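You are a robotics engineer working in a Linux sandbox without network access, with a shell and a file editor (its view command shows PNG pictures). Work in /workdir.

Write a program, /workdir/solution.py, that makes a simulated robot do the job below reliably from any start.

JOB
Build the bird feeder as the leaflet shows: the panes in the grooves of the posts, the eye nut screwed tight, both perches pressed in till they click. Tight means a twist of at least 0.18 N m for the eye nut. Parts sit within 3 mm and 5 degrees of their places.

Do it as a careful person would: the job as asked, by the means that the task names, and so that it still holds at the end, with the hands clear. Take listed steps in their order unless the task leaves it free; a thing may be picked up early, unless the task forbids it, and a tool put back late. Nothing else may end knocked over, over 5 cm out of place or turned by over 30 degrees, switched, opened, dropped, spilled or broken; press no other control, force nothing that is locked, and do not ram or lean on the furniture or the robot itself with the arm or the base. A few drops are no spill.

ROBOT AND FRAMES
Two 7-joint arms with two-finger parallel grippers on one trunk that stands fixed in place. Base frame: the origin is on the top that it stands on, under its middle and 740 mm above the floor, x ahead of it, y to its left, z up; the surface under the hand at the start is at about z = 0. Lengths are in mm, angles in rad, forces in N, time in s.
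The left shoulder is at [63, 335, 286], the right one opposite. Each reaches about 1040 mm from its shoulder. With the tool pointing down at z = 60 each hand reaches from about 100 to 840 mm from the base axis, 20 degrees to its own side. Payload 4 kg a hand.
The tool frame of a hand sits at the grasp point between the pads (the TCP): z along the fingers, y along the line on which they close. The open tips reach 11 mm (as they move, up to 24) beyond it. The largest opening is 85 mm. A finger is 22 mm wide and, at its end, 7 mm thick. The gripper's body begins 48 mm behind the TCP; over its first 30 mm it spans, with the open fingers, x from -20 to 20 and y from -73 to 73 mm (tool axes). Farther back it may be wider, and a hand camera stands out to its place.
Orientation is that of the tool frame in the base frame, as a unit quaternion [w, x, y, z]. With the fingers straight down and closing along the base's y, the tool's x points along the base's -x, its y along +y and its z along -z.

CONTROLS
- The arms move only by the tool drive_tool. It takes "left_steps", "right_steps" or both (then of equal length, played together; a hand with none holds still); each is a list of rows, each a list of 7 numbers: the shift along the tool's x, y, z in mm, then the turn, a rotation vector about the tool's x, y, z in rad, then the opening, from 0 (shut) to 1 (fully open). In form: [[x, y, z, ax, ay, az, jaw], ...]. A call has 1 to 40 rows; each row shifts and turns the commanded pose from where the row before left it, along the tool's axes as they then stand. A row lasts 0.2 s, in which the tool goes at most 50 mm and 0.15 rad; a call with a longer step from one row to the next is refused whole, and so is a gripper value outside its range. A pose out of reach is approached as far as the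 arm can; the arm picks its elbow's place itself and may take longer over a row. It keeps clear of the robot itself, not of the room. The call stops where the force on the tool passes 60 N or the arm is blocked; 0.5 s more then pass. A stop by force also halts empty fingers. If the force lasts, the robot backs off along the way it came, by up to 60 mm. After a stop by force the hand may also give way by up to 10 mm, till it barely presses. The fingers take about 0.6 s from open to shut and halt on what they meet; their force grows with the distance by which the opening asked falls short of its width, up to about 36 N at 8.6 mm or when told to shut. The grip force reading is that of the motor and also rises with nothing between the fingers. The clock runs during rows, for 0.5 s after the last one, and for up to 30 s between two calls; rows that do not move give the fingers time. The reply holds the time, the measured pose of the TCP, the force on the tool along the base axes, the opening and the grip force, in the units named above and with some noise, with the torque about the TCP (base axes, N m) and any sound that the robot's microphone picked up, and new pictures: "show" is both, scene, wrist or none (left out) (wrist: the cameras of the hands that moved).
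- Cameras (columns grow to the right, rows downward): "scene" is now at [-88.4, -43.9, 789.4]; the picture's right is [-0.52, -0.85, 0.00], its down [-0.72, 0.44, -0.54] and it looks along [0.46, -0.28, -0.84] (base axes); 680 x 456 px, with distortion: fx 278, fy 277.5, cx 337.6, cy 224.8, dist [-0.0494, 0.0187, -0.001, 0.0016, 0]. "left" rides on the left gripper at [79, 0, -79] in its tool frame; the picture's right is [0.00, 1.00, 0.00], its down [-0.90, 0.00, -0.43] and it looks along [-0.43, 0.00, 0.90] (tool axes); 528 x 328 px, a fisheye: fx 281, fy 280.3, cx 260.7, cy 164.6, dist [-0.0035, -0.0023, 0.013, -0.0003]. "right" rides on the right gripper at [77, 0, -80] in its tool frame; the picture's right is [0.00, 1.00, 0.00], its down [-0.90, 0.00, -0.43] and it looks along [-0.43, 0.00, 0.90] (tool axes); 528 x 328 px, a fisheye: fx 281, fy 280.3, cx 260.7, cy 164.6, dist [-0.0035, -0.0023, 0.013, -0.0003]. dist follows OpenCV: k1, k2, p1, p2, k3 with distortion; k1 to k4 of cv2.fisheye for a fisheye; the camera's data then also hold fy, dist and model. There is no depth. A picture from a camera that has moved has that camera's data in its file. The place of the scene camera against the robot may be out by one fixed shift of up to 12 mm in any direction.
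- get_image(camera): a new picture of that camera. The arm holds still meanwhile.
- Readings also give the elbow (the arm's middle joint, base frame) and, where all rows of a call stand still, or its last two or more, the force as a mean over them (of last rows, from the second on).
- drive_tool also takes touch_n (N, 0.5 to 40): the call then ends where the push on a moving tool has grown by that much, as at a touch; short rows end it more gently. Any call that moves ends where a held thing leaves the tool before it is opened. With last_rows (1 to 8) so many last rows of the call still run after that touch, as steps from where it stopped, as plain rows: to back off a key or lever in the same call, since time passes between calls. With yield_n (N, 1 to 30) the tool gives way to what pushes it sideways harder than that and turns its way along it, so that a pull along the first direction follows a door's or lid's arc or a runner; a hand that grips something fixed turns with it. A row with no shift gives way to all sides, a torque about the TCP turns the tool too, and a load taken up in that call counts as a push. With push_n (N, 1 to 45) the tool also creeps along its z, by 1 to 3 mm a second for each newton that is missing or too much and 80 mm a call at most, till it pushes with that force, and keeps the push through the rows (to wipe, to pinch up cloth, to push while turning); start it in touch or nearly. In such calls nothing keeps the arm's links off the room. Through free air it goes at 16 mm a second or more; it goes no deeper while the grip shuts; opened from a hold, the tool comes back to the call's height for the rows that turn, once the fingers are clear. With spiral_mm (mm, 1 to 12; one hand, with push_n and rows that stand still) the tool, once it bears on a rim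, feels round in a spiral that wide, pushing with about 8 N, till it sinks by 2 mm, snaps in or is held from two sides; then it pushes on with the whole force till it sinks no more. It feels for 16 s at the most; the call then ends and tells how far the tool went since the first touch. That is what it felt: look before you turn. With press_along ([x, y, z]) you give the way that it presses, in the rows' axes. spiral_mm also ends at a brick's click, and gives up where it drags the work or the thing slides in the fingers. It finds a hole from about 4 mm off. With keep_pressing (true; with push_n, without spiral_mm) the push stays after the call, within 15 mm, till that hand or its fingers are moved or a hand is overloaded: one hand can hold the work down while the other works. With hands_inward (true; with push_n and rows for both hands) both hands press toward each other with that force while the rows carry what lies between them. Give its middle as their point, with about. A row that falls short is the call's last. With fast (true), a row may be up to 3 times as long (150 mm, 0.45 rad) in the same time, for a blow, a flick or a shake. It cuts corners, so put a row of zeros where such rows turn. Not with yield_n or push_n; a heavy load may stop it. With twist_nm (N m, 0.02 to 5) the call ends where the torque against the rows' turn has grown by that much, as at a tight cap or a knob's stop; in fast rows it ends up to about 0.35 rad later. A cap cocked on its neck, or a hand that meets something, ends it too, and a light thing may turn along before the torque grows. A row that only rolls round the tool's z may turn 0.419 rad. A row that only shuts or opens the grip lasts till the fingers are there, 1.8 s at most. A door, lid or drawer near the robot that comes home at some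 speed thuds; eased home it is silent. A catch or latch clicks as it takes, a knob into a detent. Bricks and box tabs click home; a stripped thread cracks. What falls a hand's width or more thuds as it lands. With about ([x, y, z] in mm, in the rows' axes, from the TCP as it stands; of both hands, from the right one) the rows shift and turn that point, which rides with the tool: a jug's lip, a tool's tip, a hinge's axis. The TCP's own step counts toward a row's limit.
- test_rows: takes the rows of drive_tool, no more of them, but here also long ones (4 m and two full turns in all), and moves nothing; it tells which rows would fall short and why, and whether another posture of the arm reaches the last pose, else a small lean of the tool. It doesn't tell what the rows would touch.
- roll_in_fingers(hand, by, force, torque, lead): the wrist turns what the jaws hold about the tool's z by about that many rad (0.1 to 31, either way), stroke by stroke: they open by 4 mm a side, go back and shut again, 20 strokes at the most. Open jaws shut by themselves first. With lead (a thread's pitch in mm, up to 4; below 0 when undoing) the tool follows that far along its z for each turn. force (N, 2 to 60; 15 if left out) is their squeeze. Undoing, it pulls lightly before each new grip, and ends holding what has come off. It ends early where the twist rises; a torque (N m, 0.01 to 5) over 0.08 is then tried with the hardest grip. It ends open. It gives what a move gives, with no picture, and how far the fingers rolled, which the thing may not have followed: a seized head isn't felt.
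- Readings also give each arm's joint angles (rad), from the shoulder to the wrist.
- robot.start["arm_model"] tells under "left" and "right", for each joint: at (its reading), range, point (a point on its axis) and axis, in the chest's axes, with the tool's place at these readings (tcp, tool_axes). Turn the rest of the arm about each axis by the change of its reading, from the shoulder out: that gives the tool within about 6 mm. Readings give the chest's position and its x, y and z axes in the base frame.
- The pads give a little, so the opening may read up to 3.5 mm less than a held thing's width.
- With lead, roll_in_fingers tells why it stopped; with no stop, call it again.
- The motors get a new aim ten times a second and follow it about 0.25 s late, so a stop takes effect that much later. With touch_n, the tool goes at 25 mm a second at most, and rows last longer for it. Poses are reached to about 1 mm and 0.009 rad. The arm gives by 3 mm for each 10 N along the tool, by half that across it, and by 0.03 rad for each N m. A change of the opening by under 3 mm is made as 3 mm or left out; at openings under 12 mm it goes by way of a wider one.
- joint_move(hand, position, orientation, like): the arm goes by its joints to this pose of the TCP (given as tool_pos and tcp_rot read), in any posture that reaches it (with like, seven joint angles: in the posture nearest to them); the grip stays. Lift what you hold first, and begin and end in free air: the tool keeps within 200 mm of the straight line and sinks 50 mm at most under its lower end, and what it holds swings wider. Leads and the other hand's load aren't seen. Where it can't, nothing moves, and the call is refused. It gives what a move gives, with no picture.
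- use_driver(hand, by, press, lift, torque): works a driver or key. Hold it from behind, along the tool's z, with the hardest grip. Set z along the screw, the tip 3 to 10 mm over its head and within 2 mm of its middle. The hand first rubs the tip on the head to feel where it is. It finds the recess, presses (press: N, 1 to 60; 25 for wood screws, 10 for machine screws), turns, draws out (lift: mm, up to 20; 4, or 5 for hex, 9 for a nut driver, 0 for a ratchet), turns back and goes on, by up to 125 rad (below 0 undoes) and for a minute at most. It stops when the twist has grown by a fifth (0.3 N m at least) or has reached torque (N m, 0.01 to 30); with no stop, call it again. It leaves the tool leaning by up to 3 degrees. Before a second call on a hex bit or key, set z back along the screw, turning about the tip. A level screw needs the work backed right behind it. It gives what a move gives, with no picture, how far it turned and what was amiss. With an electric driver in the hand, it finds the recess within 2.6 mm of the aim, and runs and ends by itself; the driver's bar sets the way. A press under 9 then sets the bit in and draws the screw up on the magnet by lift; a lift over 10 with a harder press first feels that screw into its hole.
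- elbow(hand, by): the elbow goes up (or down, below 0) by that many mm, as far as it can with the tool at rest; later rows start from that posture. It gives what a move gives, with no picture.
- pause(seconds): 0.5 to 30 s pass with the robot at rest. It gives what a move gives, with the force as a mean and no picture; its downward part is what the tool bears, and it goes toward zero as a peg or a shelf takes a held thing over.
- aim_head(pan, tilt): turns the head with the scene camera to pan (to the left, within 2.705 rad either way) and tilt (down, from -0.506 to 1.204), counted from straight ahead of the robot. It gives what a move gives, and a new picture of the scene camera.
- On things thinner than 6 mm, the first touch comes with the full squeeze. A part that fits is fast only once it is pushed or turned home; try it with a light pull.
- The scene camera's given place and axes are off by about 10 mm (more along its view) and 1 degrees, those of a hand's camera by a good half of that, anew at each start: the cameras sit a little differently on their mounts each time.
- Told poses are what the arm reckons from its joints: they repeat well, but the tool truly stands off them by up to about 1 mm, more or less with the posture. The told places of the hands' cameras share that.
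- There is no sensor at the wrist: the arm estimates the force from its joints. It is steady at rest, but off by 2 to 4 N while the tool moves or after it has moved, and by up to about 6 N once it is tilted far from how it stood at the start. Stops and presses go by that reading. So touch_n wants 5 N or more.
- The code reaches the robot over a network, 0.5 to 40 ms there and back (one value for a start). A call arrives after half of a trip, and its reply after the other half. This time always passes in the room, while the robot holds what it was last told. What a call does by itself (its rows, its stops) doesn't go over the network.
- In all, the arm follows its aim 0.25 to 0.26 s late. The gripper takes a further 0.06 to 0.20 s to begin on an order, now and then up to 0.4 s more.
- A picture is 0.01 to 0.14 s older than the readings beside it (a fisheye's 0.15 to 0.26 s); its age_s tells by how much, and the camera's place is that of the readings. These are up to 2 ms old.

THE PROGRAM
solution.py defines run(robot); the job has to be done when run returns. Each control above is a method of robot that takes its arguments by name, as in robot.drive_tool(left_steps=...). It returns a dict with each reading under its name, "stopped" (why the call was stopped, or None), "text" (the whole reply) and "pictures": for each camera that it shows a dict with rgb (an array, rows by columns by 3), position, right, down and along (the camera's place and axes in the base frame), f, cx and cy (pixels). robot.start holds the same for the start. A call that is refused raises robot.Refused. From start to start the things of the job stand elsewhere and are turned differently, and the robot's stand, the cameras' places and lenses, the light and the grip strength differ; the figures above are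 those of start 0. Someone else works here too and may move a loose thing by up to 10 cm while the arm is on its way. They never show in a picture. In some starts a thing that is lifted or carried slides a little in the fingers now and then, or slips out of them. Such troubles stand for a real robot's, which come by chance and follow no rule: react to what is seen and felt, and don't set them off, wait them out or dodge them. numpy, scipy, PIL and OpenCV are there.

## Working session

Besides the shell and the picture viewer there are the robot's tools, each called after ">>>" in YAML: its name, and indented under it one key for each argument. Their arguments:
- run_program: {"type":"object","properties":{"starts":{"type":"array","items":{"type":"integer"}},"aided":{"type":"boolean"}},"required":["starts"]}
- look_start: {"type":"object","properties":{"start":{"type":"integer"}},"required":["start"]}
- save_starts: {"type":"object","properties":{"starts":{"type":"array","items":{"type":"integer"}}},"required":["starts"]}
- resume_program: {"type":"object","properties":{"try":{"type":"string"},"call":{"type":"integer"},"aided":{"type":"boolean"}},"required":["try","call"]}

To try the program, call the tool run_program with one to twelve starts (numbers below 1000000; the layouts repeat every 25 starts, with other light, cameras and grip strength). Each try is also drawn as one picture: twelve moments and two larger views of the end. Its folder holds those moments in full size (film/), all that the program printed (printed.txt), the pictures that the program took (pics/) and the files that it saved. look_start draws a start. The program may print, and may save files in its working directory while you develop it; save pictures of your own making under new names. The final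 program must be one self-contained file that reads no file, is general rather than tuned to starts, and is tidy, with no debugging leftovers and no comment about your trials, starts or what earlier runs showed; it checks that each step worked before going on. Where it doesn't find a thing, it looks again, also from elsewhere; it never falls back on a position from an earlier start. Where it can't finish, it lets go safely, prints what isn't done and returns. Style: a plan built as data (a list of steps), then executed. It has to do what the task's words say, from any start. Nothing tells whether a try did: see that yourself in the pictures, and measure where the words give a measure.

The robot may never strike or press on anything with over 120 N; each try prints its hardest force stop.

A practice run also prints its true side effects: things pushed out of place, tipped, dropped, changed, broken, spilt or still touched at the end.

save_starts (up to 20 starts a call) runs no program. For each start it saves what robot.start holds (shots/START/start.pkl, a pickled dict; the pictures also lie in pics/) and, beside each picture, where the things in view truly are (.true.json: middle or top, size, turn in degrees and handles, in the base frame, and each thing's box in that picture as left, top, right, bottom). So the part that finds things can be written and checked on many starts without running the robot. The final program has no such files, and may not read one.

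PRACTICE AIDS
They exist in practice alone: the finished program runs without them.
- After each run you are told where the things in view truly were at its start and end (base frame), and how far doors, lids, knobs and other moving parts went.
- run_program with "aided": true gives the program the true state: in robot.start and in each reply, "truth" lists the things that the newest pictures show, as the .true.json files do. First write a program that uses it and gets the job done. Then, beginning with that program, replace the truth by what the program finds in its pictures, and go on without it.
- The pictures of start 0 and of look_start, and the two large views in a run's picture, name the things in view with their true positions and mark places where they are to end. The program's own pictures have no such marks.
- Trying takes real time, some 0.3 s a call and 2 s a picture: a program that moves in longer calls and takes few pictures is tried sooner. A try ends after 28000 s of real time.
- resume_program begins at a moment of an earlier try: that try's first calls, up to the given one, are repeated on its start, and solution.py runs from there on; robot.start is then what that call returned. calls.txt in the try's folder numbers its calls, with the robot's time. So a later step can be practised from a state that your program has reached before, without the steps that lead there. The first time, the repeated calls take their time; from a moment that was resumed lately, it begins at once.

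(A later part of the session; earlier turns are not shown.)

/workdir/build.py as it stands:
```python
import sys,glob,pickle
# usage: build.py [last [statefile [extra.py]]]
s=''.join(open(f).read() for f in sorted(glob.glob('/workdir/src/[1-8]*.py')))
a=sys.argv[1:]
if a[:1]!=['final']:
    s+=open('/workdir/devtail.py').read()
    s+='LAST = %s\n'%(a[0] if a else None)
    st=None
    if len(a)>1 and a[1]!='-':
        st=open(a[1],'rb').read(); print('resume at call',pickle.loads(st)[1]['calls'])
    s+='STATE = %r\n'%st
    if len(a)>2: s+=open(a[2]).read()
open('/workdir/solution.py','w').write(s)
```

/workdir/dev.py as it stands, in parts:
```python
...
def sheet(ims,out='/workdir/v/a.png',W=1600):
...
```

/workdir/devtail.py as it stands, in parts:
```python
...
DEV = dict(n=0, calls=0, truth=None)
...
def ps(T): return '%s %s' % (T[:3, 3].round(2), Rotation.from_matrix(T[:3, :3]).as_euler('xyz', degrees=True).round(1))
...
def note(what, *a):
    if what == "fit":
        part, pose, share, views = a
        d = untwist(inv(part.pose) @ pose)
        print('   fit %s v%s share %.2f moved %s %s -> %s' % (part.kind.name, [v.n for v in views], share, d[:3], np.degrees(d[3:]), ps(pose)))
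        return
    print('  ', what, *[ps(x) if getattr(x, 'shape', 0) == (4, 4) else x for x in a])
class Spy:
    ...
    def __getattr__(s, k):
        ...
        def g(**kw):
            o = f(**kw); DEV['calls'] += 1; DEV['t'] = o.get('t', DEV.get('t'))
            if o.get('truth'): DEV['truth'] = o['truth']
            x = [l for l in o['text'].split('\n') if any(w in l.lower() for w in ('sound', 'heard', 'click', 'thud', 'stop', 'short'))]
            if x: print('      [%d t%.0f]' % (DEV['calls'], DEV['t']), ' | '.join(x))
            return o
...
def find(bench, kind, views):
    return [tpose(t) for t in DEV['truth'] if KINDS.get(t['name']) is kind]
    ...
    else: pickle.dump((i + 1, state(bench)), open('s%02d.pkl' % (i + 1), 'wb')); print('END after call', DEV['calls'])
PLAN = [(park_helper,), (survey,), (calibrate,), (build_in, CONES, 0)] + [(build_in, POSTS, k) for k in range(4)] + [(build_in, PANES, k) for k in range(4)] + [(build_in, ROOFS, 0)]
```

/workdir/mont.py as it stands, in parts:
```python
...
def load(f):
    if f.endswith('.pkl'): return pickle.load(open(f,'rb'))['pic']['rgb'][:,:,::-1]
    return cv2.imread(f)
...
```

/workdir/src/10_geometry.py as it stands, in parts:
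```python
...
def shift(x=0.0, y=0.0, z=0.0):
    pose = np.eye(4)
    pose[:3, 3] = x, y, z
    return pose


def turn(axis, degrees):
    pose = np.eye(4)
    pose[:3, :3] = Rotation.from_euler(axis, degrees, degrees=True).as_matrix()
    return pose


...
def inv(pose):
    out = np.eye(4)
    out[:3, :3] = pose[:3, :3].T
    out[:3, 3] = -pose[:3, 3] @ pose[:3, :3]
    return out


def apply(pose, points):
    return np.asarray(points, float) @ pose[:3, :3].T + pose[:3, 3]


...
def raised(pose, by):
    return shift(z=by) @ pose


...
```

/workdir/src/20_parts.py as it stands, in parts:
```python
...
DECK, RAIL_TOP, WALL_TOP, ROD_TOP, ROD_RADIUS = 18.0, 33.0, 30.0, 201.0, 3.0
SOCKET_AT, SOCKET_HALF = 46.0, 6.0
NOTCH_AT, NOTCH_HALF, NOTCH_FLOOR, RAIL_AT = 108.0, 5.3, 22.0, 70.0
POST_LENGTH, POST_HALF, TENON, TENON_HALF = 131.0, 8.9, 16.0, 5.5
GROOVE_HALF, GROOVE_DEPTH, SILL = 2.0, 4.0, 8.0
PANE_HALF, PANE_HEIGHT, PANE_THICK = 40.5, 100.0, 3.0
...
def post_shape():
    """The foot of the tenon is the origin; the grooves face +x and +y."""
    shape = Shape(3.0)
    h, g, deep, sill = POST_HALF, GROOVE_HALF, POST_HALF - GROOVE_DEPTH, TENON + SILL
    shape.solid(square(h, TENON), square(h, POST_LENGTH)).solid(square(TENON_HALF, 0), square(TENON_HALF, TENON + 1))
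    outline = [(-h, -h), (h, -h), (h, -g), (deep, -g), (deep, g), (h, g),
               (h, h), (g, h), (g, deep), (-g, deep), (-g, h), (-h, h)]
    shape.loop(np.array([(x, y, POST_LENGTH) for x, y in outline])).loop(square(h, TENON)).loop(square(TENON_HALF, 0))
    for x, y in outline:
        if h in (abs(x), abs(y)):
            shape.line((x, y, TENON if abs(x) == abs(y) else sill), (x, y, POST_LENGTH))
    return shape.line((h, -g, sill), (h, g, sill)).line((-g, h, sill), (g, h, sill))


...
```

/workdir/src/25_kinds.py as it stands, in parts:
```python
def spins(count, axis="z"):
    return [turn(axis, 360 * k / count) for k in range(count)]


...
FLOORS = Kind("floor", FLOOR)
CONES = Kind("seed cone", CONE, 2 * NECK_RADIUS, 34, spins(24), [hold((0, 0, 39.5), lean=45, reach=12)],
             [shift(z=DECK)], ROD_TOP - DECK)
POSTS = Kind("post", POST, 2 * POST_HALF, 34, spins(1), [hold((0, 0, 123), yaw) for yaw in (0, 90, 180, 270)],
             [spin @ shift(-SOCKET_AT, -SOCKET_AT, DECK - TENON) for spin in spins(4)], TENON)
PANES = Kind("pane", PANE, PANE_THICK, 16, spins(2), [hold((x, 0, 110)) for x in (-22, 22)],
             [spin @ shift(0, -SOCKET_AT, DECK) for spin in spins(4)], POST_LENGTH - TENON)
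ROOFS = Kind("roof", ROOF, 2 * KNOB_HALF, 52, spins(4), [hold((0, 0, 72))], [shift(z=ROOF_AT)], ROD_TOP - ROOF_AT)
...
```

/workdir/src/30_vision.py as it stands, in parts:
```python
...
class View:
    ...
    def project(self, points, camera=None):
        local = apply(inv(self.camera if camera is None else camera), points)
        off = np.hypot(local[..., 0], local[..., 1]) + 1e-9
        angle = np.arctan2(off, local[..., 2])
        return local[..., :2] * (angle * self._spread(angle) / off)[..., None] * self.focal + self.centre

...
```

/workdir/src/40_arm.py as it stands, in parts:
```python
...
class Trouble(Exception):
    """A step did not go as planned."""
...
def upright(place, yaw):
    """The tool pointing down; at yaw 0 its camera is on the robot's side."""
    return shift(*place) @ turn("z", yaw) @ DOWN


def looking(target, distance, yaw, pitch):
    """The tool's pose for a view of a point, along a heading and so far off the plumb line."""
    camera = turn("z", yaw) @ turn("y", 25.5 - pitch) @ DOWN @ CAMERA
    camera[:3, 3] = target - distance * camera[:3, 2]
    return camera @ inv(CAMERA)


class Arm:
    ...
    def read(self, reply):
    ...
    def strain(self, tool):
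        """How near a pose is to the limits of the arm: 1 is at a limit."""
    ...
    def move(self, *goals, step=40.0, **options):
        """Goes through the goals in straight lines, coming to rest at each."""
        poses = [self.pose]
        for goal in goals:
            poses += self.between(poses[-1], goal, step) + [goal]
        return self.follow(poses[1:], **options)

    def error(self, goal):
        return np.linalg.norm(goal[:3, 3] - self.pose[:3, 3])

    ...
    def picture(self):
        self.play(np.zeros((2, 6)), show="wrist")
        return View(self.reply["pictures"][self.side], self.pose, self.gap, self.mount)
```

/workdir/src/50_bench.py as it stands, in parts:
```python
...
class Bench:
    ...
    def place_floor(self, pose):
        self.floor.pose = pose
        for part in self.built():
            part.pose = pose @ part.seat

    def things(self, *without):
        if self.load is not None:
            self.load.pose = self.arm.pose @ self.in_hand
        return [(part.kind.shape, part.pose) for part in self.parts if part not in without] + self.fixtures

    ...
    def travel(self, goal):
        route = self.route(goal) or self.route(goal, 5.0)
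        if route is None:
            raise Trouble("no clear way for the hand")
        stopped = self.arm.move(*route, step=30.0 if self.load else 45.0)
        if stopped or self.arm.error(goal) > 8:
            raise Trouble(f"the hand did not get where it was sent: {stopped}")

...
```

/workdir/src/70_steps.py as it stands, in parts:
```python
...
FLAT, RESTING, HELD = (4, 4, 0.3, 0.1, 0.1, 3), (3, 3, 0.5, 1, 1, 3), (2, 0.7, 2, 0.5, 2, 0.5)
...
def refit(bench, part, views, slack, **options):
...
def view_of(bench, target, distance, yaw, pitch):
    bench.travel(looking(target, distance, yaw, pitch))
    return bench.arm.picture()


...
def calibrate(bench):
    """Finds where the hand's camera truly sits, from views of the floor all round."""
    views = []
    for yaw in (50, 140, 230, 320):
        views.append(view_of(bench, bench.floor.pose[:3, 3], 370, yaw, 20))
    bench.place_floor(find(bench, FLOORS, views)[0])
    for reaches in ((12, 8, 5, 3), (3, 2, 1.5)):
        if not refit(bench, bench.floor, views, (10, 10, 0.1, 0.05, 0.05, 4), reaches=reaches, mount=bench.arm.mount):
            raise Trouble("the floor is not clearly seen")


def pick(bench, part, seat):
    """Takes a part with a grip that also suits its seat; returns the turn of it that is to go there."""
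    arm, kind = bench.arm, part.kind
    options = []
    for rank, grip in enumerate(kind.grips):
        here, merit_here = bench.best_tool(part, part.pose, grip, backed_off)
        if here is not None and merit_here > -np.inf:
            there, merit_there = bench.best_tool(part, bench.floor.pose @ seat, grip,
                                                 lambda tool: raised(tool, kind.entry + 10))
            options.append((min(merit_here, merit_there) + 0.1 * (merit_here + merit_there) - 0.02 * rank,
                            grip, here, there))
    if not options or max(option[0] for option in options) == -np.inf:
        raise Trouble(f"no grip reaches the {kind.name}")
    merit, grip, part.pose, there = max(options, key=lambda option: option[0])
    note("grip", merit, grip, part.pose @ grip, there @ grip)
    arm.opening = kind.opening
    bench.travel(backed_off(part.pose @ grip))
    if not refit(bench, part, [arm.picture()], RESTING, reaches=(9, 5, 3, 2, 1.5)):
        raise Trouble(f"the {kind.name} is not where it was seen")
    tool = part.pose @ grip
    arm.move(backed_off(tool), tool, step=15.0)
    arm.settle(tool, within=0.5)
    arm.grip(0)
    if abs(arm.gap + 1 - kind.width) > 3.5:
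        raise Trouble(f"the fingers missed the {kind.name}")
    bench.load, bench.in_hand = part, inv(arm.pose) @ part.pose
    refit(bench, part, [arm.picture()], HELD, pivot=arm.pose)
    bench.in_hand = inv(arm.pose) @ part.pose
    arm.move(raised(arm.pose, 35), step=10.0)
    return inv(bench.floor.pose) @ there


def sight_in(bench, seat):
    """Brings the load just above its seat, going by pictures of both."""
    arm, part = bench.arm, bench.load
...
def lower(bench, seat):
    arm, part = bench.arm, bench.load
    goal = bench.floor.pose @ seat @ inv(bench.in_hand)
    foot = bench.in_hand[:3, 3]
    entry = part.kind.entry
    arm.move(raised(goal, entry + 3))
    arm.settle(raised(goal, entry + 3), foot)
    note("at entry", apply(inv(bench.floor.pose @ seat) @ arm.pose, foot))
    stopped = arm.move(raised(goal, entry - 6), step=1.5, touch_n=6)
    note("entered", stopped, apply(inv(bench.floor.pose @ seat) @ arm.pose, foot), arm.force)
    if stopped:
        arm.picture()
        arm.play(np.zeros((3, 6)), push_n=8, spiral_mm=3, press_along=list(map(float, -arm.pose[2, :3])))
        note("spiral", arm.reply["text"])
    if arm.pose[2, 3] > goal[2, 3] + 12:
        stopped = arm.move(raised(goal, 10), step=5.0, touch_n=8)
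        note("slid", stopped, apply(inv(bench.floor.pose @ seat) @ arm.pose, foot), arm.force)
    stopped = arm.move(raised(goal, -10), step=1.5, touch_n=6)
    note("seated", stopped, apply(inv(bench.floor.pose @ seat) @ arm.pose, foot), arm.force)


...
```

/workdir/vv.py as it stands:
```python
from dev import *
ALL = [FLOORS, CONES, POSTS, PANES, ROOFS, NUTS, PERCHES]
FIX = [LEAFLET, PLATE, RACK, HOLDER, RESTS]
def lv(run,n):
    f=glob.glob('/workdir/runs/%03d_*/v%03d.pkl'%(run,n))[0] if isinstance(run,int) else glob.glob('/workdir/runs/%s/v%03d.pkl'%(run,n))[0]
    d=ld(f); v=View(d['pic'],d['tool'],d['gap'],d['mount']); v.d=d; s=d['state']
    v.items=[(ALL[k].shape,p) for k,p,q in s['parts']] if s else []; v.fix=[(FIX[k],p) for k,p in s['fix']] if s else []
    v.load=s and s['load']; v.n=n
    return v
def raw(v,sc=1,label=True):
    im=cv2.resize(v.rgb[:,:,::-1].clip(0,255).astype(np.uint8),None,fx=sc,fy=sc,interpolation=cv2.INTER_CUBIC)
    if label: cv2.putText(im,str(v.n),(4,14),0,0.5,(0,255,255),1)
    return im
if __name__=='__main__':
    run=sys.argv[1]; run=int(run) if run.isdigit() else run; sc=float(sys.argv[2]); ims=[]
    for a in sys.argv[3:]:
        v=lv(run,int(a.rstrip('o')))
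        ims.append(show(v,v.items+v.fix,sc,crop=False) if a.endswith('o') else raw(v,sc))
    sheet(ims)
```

View /workdir/v/a.png

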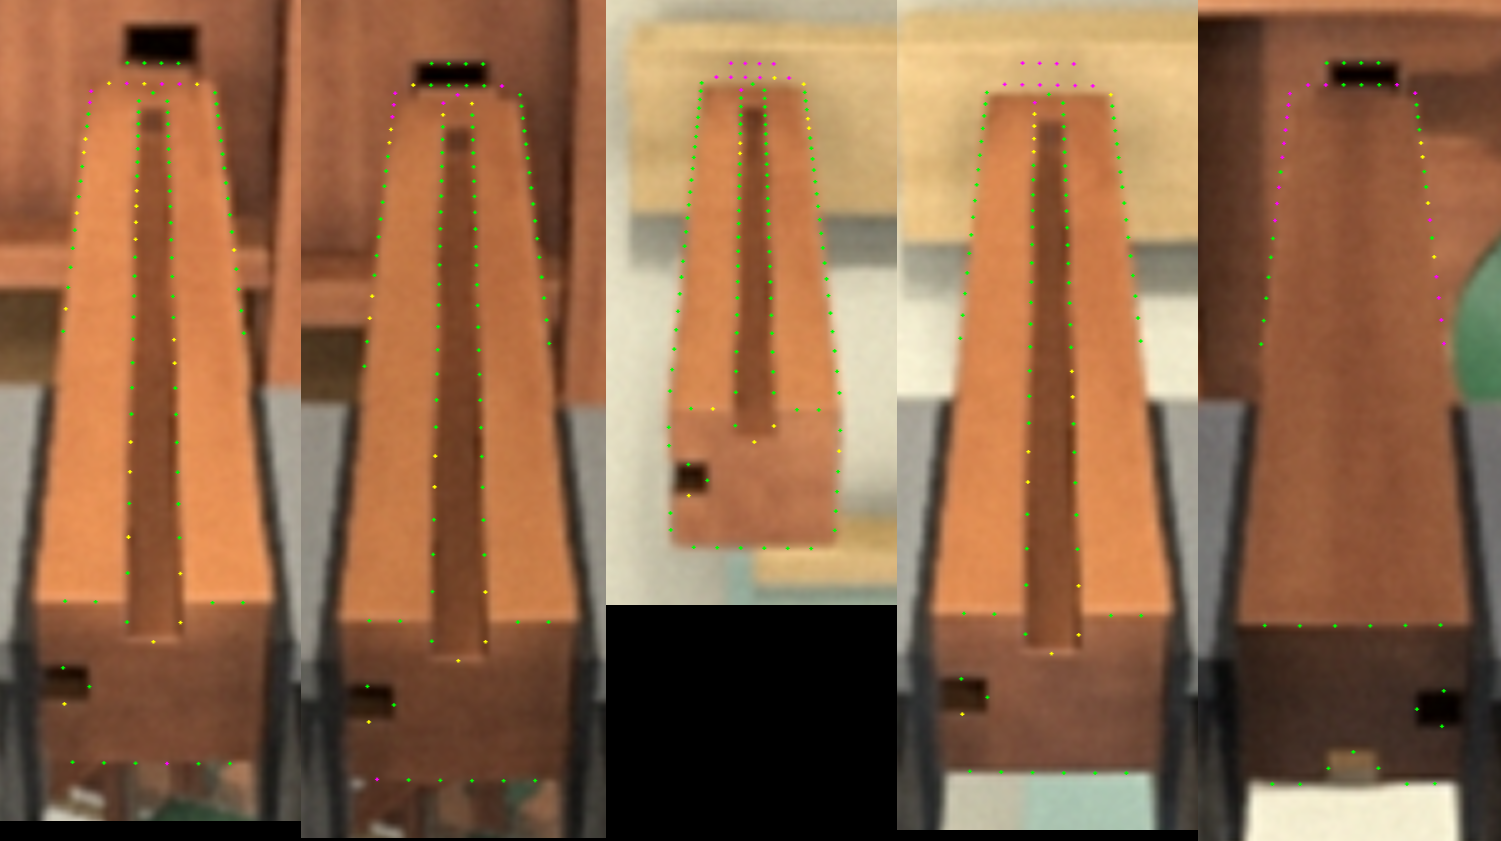

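```bash
cd /workdir && sed -i 's/131.0, 8.9, 16.0, 5.5/131.0, 8.95, 16.0, 5.0/' src/20_parts.py && python3 - <<'E'
s=open('src/70_steps.py').read()
a=s.index('    views = []\n    for yaw in (50'); b=s.index('def pick(')
s=s[:a]+'''    arm, floor = bench.arm, bench.floor
    views = [view_of(bench, floor.pose[:3, 3], 370, yaw, 20) for yaw in (90, 270)]
    bench.place_floor(find(bench, FLOORS, views)[0])
    refit(bench, floor, views, (10, 10, 0.1, 0.05, 0.05, 4), reaches=(12, 8, 5, 3), mount=arm.mount)
    for yaw in (320, 230, 140, 50):
        bench.travel(shift(*floor.pose[:3, 3]) @ turn("z", yaw) @ upright((45, 0, 125), 0))
        views.append(arm.picture())
    if not refit(bench, floor, views, (10, 10, 0.1, 0.05, 0.05, 4), reaches=(5, 3, 2, 1.5), mount=arm.mount):
        raise Trouble("the floor is not clearly seen")
    note("mount", arm.mount[:3], np.degrees(arm.mount[3:]))


'''+s[b:]
s=s.replace(", RESTING, reaches=(9, 5, 3, 2, 1.5))",", RESTING)").replace('note("spiral", arm.reply["text"])','note("spiral", apply(inv(bench.floor.pose @ seat) @ arm.pose, foot))')
s=s.replace('''    arm.move(raised(arm.pose, 35), step=10.0)
''','''    arm.move(raised(arm.pose, 35), step=10.0)
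    view = arm.picture()
    bench.things()
    refit(bench, part, [view], HELD, pivot=arm.pose)
    bench.in_hand = inv(arm.pose) @ part.pose
''')
s=s.replace('note("entered", stopped,','note("entered", bool(stopped),').replace('note("slid", stopped,','note("slid", bool(stopped),').replace('note("seated", stopped,','note("seated", bool(stopped),')
open('src/70_steps.py','w').write(s)
s=open('src/25_kinds.py').read()
s=s.replace("for yaw in (0, 90, 180, 270)]","for yaw in (180, 270, 0, 90)]").replace("shift(0, -SOCKET_AT, DECK) for spin in spins(4)], POST_LENGTH - TENON)","shift(0, -SOCKET_AT, DECK + SILL) for spin in spins(4)], POST_LENGTH - TENON - SILL)")
open('src/25_kinds.py','w').write(s)
s=open('devtail.py').read()
s=s.replace("if x: print('      [%d t%.0f]' % (DEV['calls'], DEV['t']), ' | '.join(x))","x = [l for l in x if 'changed by as much as was asked' not in l]\n            if x: print('      [%d t%.0f]' % (DEV['calls'], DEV['t']), ' | '.join(x))")
s=s.replace("PLAN = [","""def watch(bench):
    T = looking(bench.floor.pose[:3, 3] + (0, 0, 130), 300, -70, 75); print(bench.helper.strain(T), ps(T))
    bench.helper.move(raised(T, 100), T); print(bench.helper.error(T)); bench.helper.picture(); DEV['watch'] = True
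_lower = lower
def lower(bench, seat):
    if bench.load.kind is ROOFS: watch(bench)
    if bench.helper.pose[1, 3] < 200: bench.helper.picture()
    _lower(bench, seat)
    if bench.helper.pose[1, 3] < 200: bench.helper.picture()
PLAN = [""").replace("(build_in, CONES, 0)]","(build_in, CONES, 0), (watch,)]").replace("[(build_in, ROOFS, 0)]","[(park_helper,), (build_in, ROOFS, 0)]")
open('devtail.py','w').write(s)
E
sed -i 's/GROOVE_HALF, GROOVE_DEPTH, SILL = 2.0, 4.0, 8.0/GROOVE_HALF, GROOVE_DEPTH, SILL = 2.0, 4.0, 10.0/' src/20_parts.py; python3 build.py 15 && python3 -c "import solution"
```

```text
(no output)
```

>>> run_program:
  starts: [0]
  aided: true

```text
start 0: the program ran to its end; ended at 209 s after 116 calls; force stops 0; side effects: none; picture: runs/009_start0/film.png
truly, at the start (base frame, mm): bird feeder floor middle [519.0, -181.0, 101.0], turned 84.0 degrees; seed cone middle [637.0, -11.0, 28.0], turned 89.0 degrees; grooved post middle [640.0, -581.0, 76.0], turned 95.0 degrees; feeder pane middle [423.0, -441.0, 58.0], turned 95.0 degrees; grooved post middle [633.0, -516.0, 76.0], turned 95.0 degrees; feeder pane middle [434.0, -565.0, 58.0], turned 95.0 degrees; grooved post middle [627.0, -451.0, 76.0], turned -175.0 degrees; feeder pane middle [522.0, -432.0, 58.0], turned 95.0 degrees; grooved post middle [621.0, -387.0, 76.0], turned 5.0 degrees; feeder pane middle [534.0, -555.0, 58.0], turned 95.0 degrees; feeder roof middle [474.0, 121.0, 42.0], turned 89.0 degrees; eye nut middle [502.0, -20.0, 27.0], turned 89.0 degrees; round perch middle [605.0, 124.0, 21.0], turned 89.0 degrees; round perch middle [655.0, 123.0, 21.0], turned 89.0 degrees; cream parts board middle [533.0, 80.0, 11.0], turned 89.0 degrees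; cream parts board middle [526.0, -494.0, 13.0], turned 95.0 degrees
truly, at the end (base frame, mm): bird feeder floor middle [517.0, -179.0, 101.0], turned 84.0 degrees; seed cone middle [518.0, -180.0, 38.0], turned 70.0 degrees; grooved post middle [505.0, -241.0, 42.0], turned -154.0 degrees; feeder pane middle [423.0, -441.0, 58.0], turned 95.0 degrees; grooved post middle [567.0, -138.0, 68.0], turned 174.0 degrees; feeder pane middle [435.0, -565.0, 58.0], turned 95.0 degrees; grooved post middle [559.0, -230.0, 68.0], turned 85.0 degrees; feeder pane middle [522.0, -432.0, 58.0], turned 95.0 degrees; grooved post middle [466.0, -220.0, 68.0], turned -5.0 degrees; feeder pane middle [534.0, -555.0, 58.0], turned 95.0 degrees; feeder roof middle [474.0, 121.0, 42.0], turned 89.0 degrees; eye nut middle [502.0, -20.0, 27.0], turned 89.0 degrees; round perch middle [605.0, 124.0, 21.0], turned 89.0 degrees; round perch middle [655.0, 123.0, 21.0], turned 89.0 degrees; cream parts board middle [533.0, 80.0, 11.0], turned 89.0 degrees; leaflet middle [250.0, -220.0, 133.0], turned 90.0 degrees
.    0.49  0.62] -> [ 557.37 -232.66    1.76] [ 0.2  0.5 84.9]
   built post [ 44.7  -46.56   1.73] [-0.   0.5 90.6]
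STEP 7 build_in post 2 after call 76 t 145.7 cpu 3
   grip 11.956283948448203 [  0.   0. 123.] [180.   0. 180.] [ 633.  -516.   132.5] [180.   0. -85.] [ 568.3  -140.71  125.01] [180.    0.2  -5.7]
   fit post v[27] share 1.00 moved [ 0.76  0.43 -0.08] [ 0.12 -0.4   0.32] -> [ 632.5  -515.28    9.42] [ 0.1 -0.4 95.3]
   fit post v[28] share 1.00 moved [-1.45 -0.14 -0.77] [0.03 1.28 0.05] -> [ 632.78 -516.7     8.64] [ 0.1  0.9 95.4]
   fit post v[29] share 0.95 moved [-0.18 -0.04 -0.12] [0.03 0.18 0.06] -> [ 632.83 -517.08   43.22] [ 0.2  1.1 95.4]
   fit post v[30] share 0.93 moved [0.29 0.29 0.49] [-0.01 -0.41  0.05] -> [ 568.19 -140.81   29.74] [ -0.1  -0.8 174.1]
   fit floor v[30] share 0.97 moved [-0.89  0.2   0.15] [-0.02 -0.01 -0.33] -> [ 516.69 -181.57    0.3 ] [-0.   0.2 -6.1]
   fit post v[31] share 0.95 moved [-2.11 -0.47  0.68] [-0.13  0.81  0.01] -> [ 569.15 -140.82   28.78] [  0.1   0.4 174.1]
   fit floor v[31] share 0.98 moved [0.01 0.26 0.22] [-0.01  0.01 -0.08] -> [ 516.72 -181.31    0.53] [-0.   0.2 -6.2]
   at entry [ 0.24  0.55 18.83]
   entered True [ 0.15  0.34 15.23] [ 1.4 -2.3  1.6]
      [101 t185] stopped in row 3 (right hand): it sank and bears again, or is held from two sides; the commanded pose is now the measured one
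   spiral [-2.88 -1.75 -0.56]
   seated True [-2.79 -1.64 -0.56] [ 0.2 -1.3  1.3]
   fit post v[35] share 0.95 moved [-0.49 -1.37 -0.78] [0.11 1.04 0.36] -> [ 568.03 -139.2     1.57] [  0.1   0.9 174.2]
   built post [46.49 47.37  1.22] [   0.1    1.  -179.6]
STEP 8 build_in post 3 after call 106 t 190.6 cpu 4
   grip 10.941627211508772 [  0.   0. 123.] [180.   0. 180.] [ 640.  -581.   132.5] [180.   0. -85.] [ 476.31 -130.6   125.64] [-179.8    0.    83.8]
   fit post v[36] share 1.00 moved [ 0.73  1.25 -0.13] [ 0.07 -0.1   0.46] -> [ 638.69 -580.38    9.37] [ 0.1 -0.1 95.5]
   fit post v[37] share 0.98 moved [-0.48 -0.03 -0.3 ] [-0.24  0.48 -0.03] -> [ 638.77 -580.76    9.07] [-0.2  0.4 95.4]
   fit post v[38] share 0.91 moved [-0.43  0.22 -0.41] [ 0.11  0.31 -0.11] -> [ 638.76 -581.63   43.26] [-0.1  0.6 95.3]
      [115 t208] heard: thud | stopped in row 16 (right hand): the held thing left the tool; the commanded pose is now the measured one
TROUBLE the hand did not get where it was sent: stopped in row 16 (right hand): the held thing left the tool; the commanded pose is now the measured one
```

```bash
cd /workdir; cut -c1-170 runs/009_start0/printed.txt | grep -v "fit floor" | head -90
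```

```text
STEP 0 park_helper after call 0 t None cpu 0
STEP 1 survey after call 1 t 5.3 cpu 0
STEP 2 calibrate after call 1 t 5.3 cpu 0
   mount [-0.09  0.34 -8.54] [ 0.15  0.19 -0.33]
STEP 3 build_in seed cone 0 after call 13 t 36.0 cpu 1
   grip 10.920157027078966 [-8.49  0.   47.99] [180.  45. 180.] [636.85 -19.48  55.99] [180.  45. -91.] [ 515.23 -189.48   66.  ] [ 180.    44.9 -110.7]
   fit seed cone v[6] share 0.84 moved [-1.45  0.06  0.01] [ 0.17 -0.01 -0.  ] -> [636.92 -12.45   8.01] [ 0.2 -0.  89. ]
   fit seed cone v[7] share 0.90 moved [-0.36  0.19  0.27] [0.03 0.11 0.01] -> [636.71 -12.8    8.28] [ 0.2  0.1 89. ]
   fit seed cone v[8] share 0.91 moved [0.   0.14 0.01] [ 0.05 -0.12  0.01] -> [636.41 -12.94  43.6 ] [ 0.3 -0.1 89. ]
   fit seed cone v[9] share 0.87 moved [ 0.26 -0.12  0.24] [-0.02 -0.84 -0.01] -> [ 517.13 -180.46  210.92] [-0.3 -0.8 68.9]
   at entry [ -0.19   0.01 185.71]
   entered False [ -0.53   0.51 177.1 ] [ 0.8 -2.4  1.7]
   slid False [-0.82  0.94 11.86] [ 3.1 -0.5  2.7]
   seated True [-0.77 -0.47  0.9 ] [ 1.9 -1.4  3.1]
   fit seed cone v[10] share 0.93 moved [-0.76 -0.31  0.13] [0.17 0.15 0.  ] -> [ 517.67 -182.38   18.02] [ 0.2  0.3 69.4]
   built seed cone [ 0.1  -0.81 18.13] [ 0.2  0.2 75. ]
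STEP 4 watch after call 31 t 70.7 cpu 2
0.5105244786874099 [456.63 -14.05 214.89] [180.   49.5 110. ]
1.5261722914684295
STEP 5 build_in post 0 after call 33 t 77.1 cpu 2
   grip 11.997245499891012 [  0.   0. 123.] [180.   0.  -0.] [ 621.  -387.   132.5] [180.   0.   5.] [ 467.54 -222.69  125.03] [179.9   0.1  -5.6]
   fit post v[12] share 1.00 moved [-1.22  0.17 -0.09] [ 0.1   0.08 -0.2 ] -> [ 619.77 -386.94    9.41] [0.1 0.1 4.8]
   fit post v[13] share 0.97 moved [ 0.62 -0.42 -0.02] [-0.16 -0.52 -0.17] -> [ 620.42 -387.31    9.39] [-0.1 -0.4  4.6]
   fit post v[14] share 0.94 moved [ 0.77 -0.24  0.04] [-0.08 -0.23 -0.09] -> [ 621.51 -387.79   43.83] [-0.1 -0.7  4.5]
   fit post v[15] share 0.89 moved [0.44 0.24 0.65] [ 0.04  0.17 -0.08] -> [ 466.61 -223.11   29.68] [-0.1  0.5 -5.5]
   at entry [ 0.41 -0.65 19.11]
   entered False [ 0.7  -0.26 10.31] [0.4 0.4 1.8]
   seated True [ 0.39 -0.38  0.31] [ 1.5 -0.5  1.1]
   fit post v[18] share 0.98 moved [-0.91 -0.29  0.2 ] [-0.07  0.27 -0.35] -> [ 466.46 -223.03    2.17] [-0.1  0.4 -6. ]
   built post [-46.91 -46.29   2.2 ] [-0.1  0.3 -0.4]
STEP 6 build_in post 1 after call 56 t 110.6 cpu 3
   grip 11.641426855443953 [  0.   0. 123.] [180.   0. 180.] [ 627.  -451.   132.5] [180.   0.   5.] [ 559.17 -231.86  124.8 ] [179.9  -0.1 -95.7]
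   fit post v[19] share 0.99 moved [0.18 0.67 0.04] [-0.01  0.22  0.07] -> [ 626.88 -451.68    9.54] [  -0.     0.2 -174.9]
   fit post v[20] share 1.00 moved [-0.26 -0.41  0.47] [-0.12  0.15  0.1 ] -> [ 627.1  -451.26   10.  ] [  -0.1    0.4 -174.8]
   fit post v[21] share 0.95 moved [-0.04 -0.25 -0.01] [-0.07  0.04  0.09] -> [ 626.62 -450.7    44.5 ] [  -0.2    0.4 -174.7]
   fit post v[22] share 0.63 moved [-2.31 -0.15  0.16] [-0.12  0.56  0.05] -> [ 559.96 -233.92   27.26] [-0.2  0.9 84.2]
   at entry [ 0.19  0.09 18.41]
   entered True [ 0.11  0.16 15.81] [ 1.2 -2.4  3.1]
      [71 t140] stopped in row 3 (right hand): it sank and bears again, or is held from two sides; the commanded pose is now the measured one
   spiral [-2.19  1.2  -0.78]
   seated True [-2.42  1.   -0.77] [ 1.  -1.9  1.2]
   fit post v[26] share 0.73 moved [-0.56  1.3  -0.27] [-0.    0.49  0.62] -> [ 557.37 -232.66    1.76] [ 0.2  0.5 84.9]
   built post [ 44.7  -46.56   1.73] [-0.   0.5 90.6]
STEP 7 build_in post 2 after call 76 t 145.7 cpu 3
   grip 11.956283948448203 [  0.   0. 123.] [180.   0. 180.] [ 633.  -516.   132.5] [180.   0. -85.] [ 568.3  -140.71  125.01] [180.    0.2  -5.7]
   fit post v[27] share 1.00 moved [ 0.76  0.43 -0.08] [ 0.12 -0.4   0.32] -> [ 632.5  -515.28    9.42] [ 0.1 -0.4 95.3]
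   fit post v[28] share 1.00 moved [-1.45 -0.14 -0.77] [0.03 1.28 0.05] -> [ 632.78 -516.7     8.64] [ 0.1  0.9 95.4]
   fit post v[29] share 0.95 moved [-0.18 -0.04 -0.12] [0.03 0.18 0.06] -> [ 632.83 -517.08   43.22] [ 0.2  1.1 95.4]
   fit post v[30] share 0.93 moved [0.29 0.29 0.49] [-0.01 -0.41  0.05] -> [ 568.19 -140.81   29.74] [ -0.1  -0.8 174.1]
   fit post v[31] share 0.95 moved [-2.11 -0.47  0.68] [-0.13  0.81  0.01] -> [ 569.15 -140.82   28.78] [  0.1   0.4 174.1]
   at entry [ 0.24  0.55 18.83]
   entered True [ 0.15  0.34 15.23] [ 1.4 -2.3  1.6]
      [101 t185] stopped in row 3 (right hand): it sank and bears again, or is held from two sides; the commanded pose is now the measured one
   spiral [-2.88 -1.75 -0.56]
   seated True [-2.79 -1.64 -0.56] [ 0.2 -1.3  1.3]
   fit post v[35] share 0.95 moved [-0.49 -1.37 -0.78] [0.11 1.04 0.36] -> [ 568.03 -139.2     1.57] [  0.1   0.9 174.2]
   built post [46.49 47.37  1.22] [   0.1    1.  -179.6]
STEP 8 build_in post 3 after call 106 t 190.6 cpu 4
   grip 10.941627211508772 [  0.   0. 123.] [180.   0. 180.] [ 640.  -581.   132.5] [180.   0. -85.] [ 476.31 -130.6   125.64] [-179.8    0.    83.8]
   fit post v[36] share 1.00 moved [ 0.73  1.25 -0.13] [ 0.07 -0.1   0.46] -> [ 638.69 -580.38    9.37] [ 0.1 -0.1 95.5]
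   fit post v[37] share 0.98 moved [-0.48 -0.03 -0.3 ] [-0.24  0.48 -0.03] -> [ 638.77 -580.76    9.07] [-0.2  0.4 95.4]
   fit post v[38] share 0.91 moved [-0.43  0.22 -0.41] [ 0.11  0.31 -0.11] -> [ 638.76 -581.63   43.26] [-0.1  0.6 95.3]
      [115 t208] heard: thud | stopped in row 16 (right hand): the held thing left the tool; the commanded pose is now the measured one
TROUBLE the hand did not get where it was sent: stopped in row 16 (right hand): the held thing left the tool; the commanded pose is now the measured one
```

```bash
cd /workdir && python3 - <<'E'
from vv import *
ims=[raw(lv(9,n),1.5) for n in (33,39)]
for n in (16,23,32):
    v=lv(9,n); T=v.items[v.load][1]; c=v.project(T[:3,3]).astype(int); x0,y0=c[0]-35,max(c[1]-30,0)
    ims.append(raw(v,7,False)[y0*7:(y0+75)*7,x0*7:(x0+70)*7])
sheet(ims)
E
```

```text
(no output)
```

View /workdir/v/a.png

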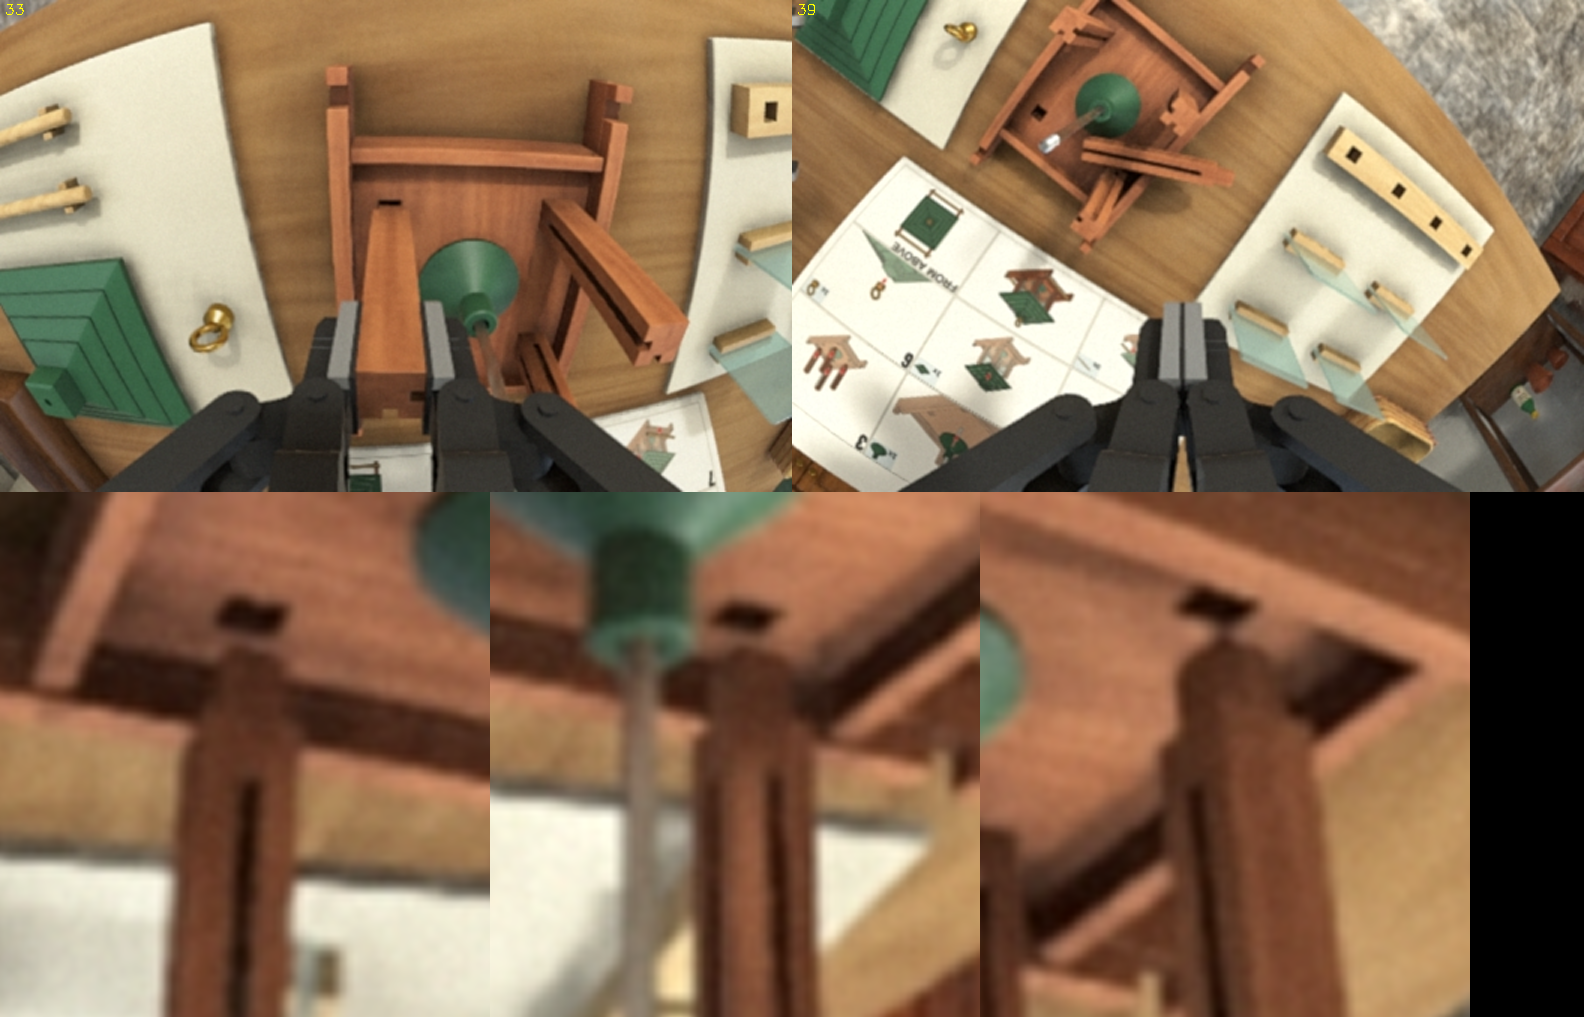

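```bash
cd /workdir && sed -i 's/131.0, 8.95, 16.0, 5.0/131.0, 8.95, 16.0, 5.7/; s/\.loop(square(TENON_HALF, 0))$/.loop(square(TENON_HALF, 3))/; s/\.solid(square(TENON_HALF, 0), square(TENON_HALF, TENON + 1))/.solid(square(4, 0), square(TENON_HALF, 3), square(TENON_HALF, TENON + 1))/' src/20_parts.py && python3 - <<'E'
s=open('devtail.py').read()
s=s.replace("""    if bench.helper.pose[1, 3] < 200: bench.helper.picture()
    _lower(bench, seat)
    if bench.helper.pose[1, 3] < 200: bench.helper.picture()""","""    if bench.helper.pose[1, 3] < 200: print('   left', bench.helper.picture().n)
    _lower(bench, seat)
    if bench.load.kind is ROOFS: bench.helper.picture()""")
open('devtail.py','w').write(s)
E
python3 build.py 15 && python3 -c "import solution"
```

```text
(no output)
```

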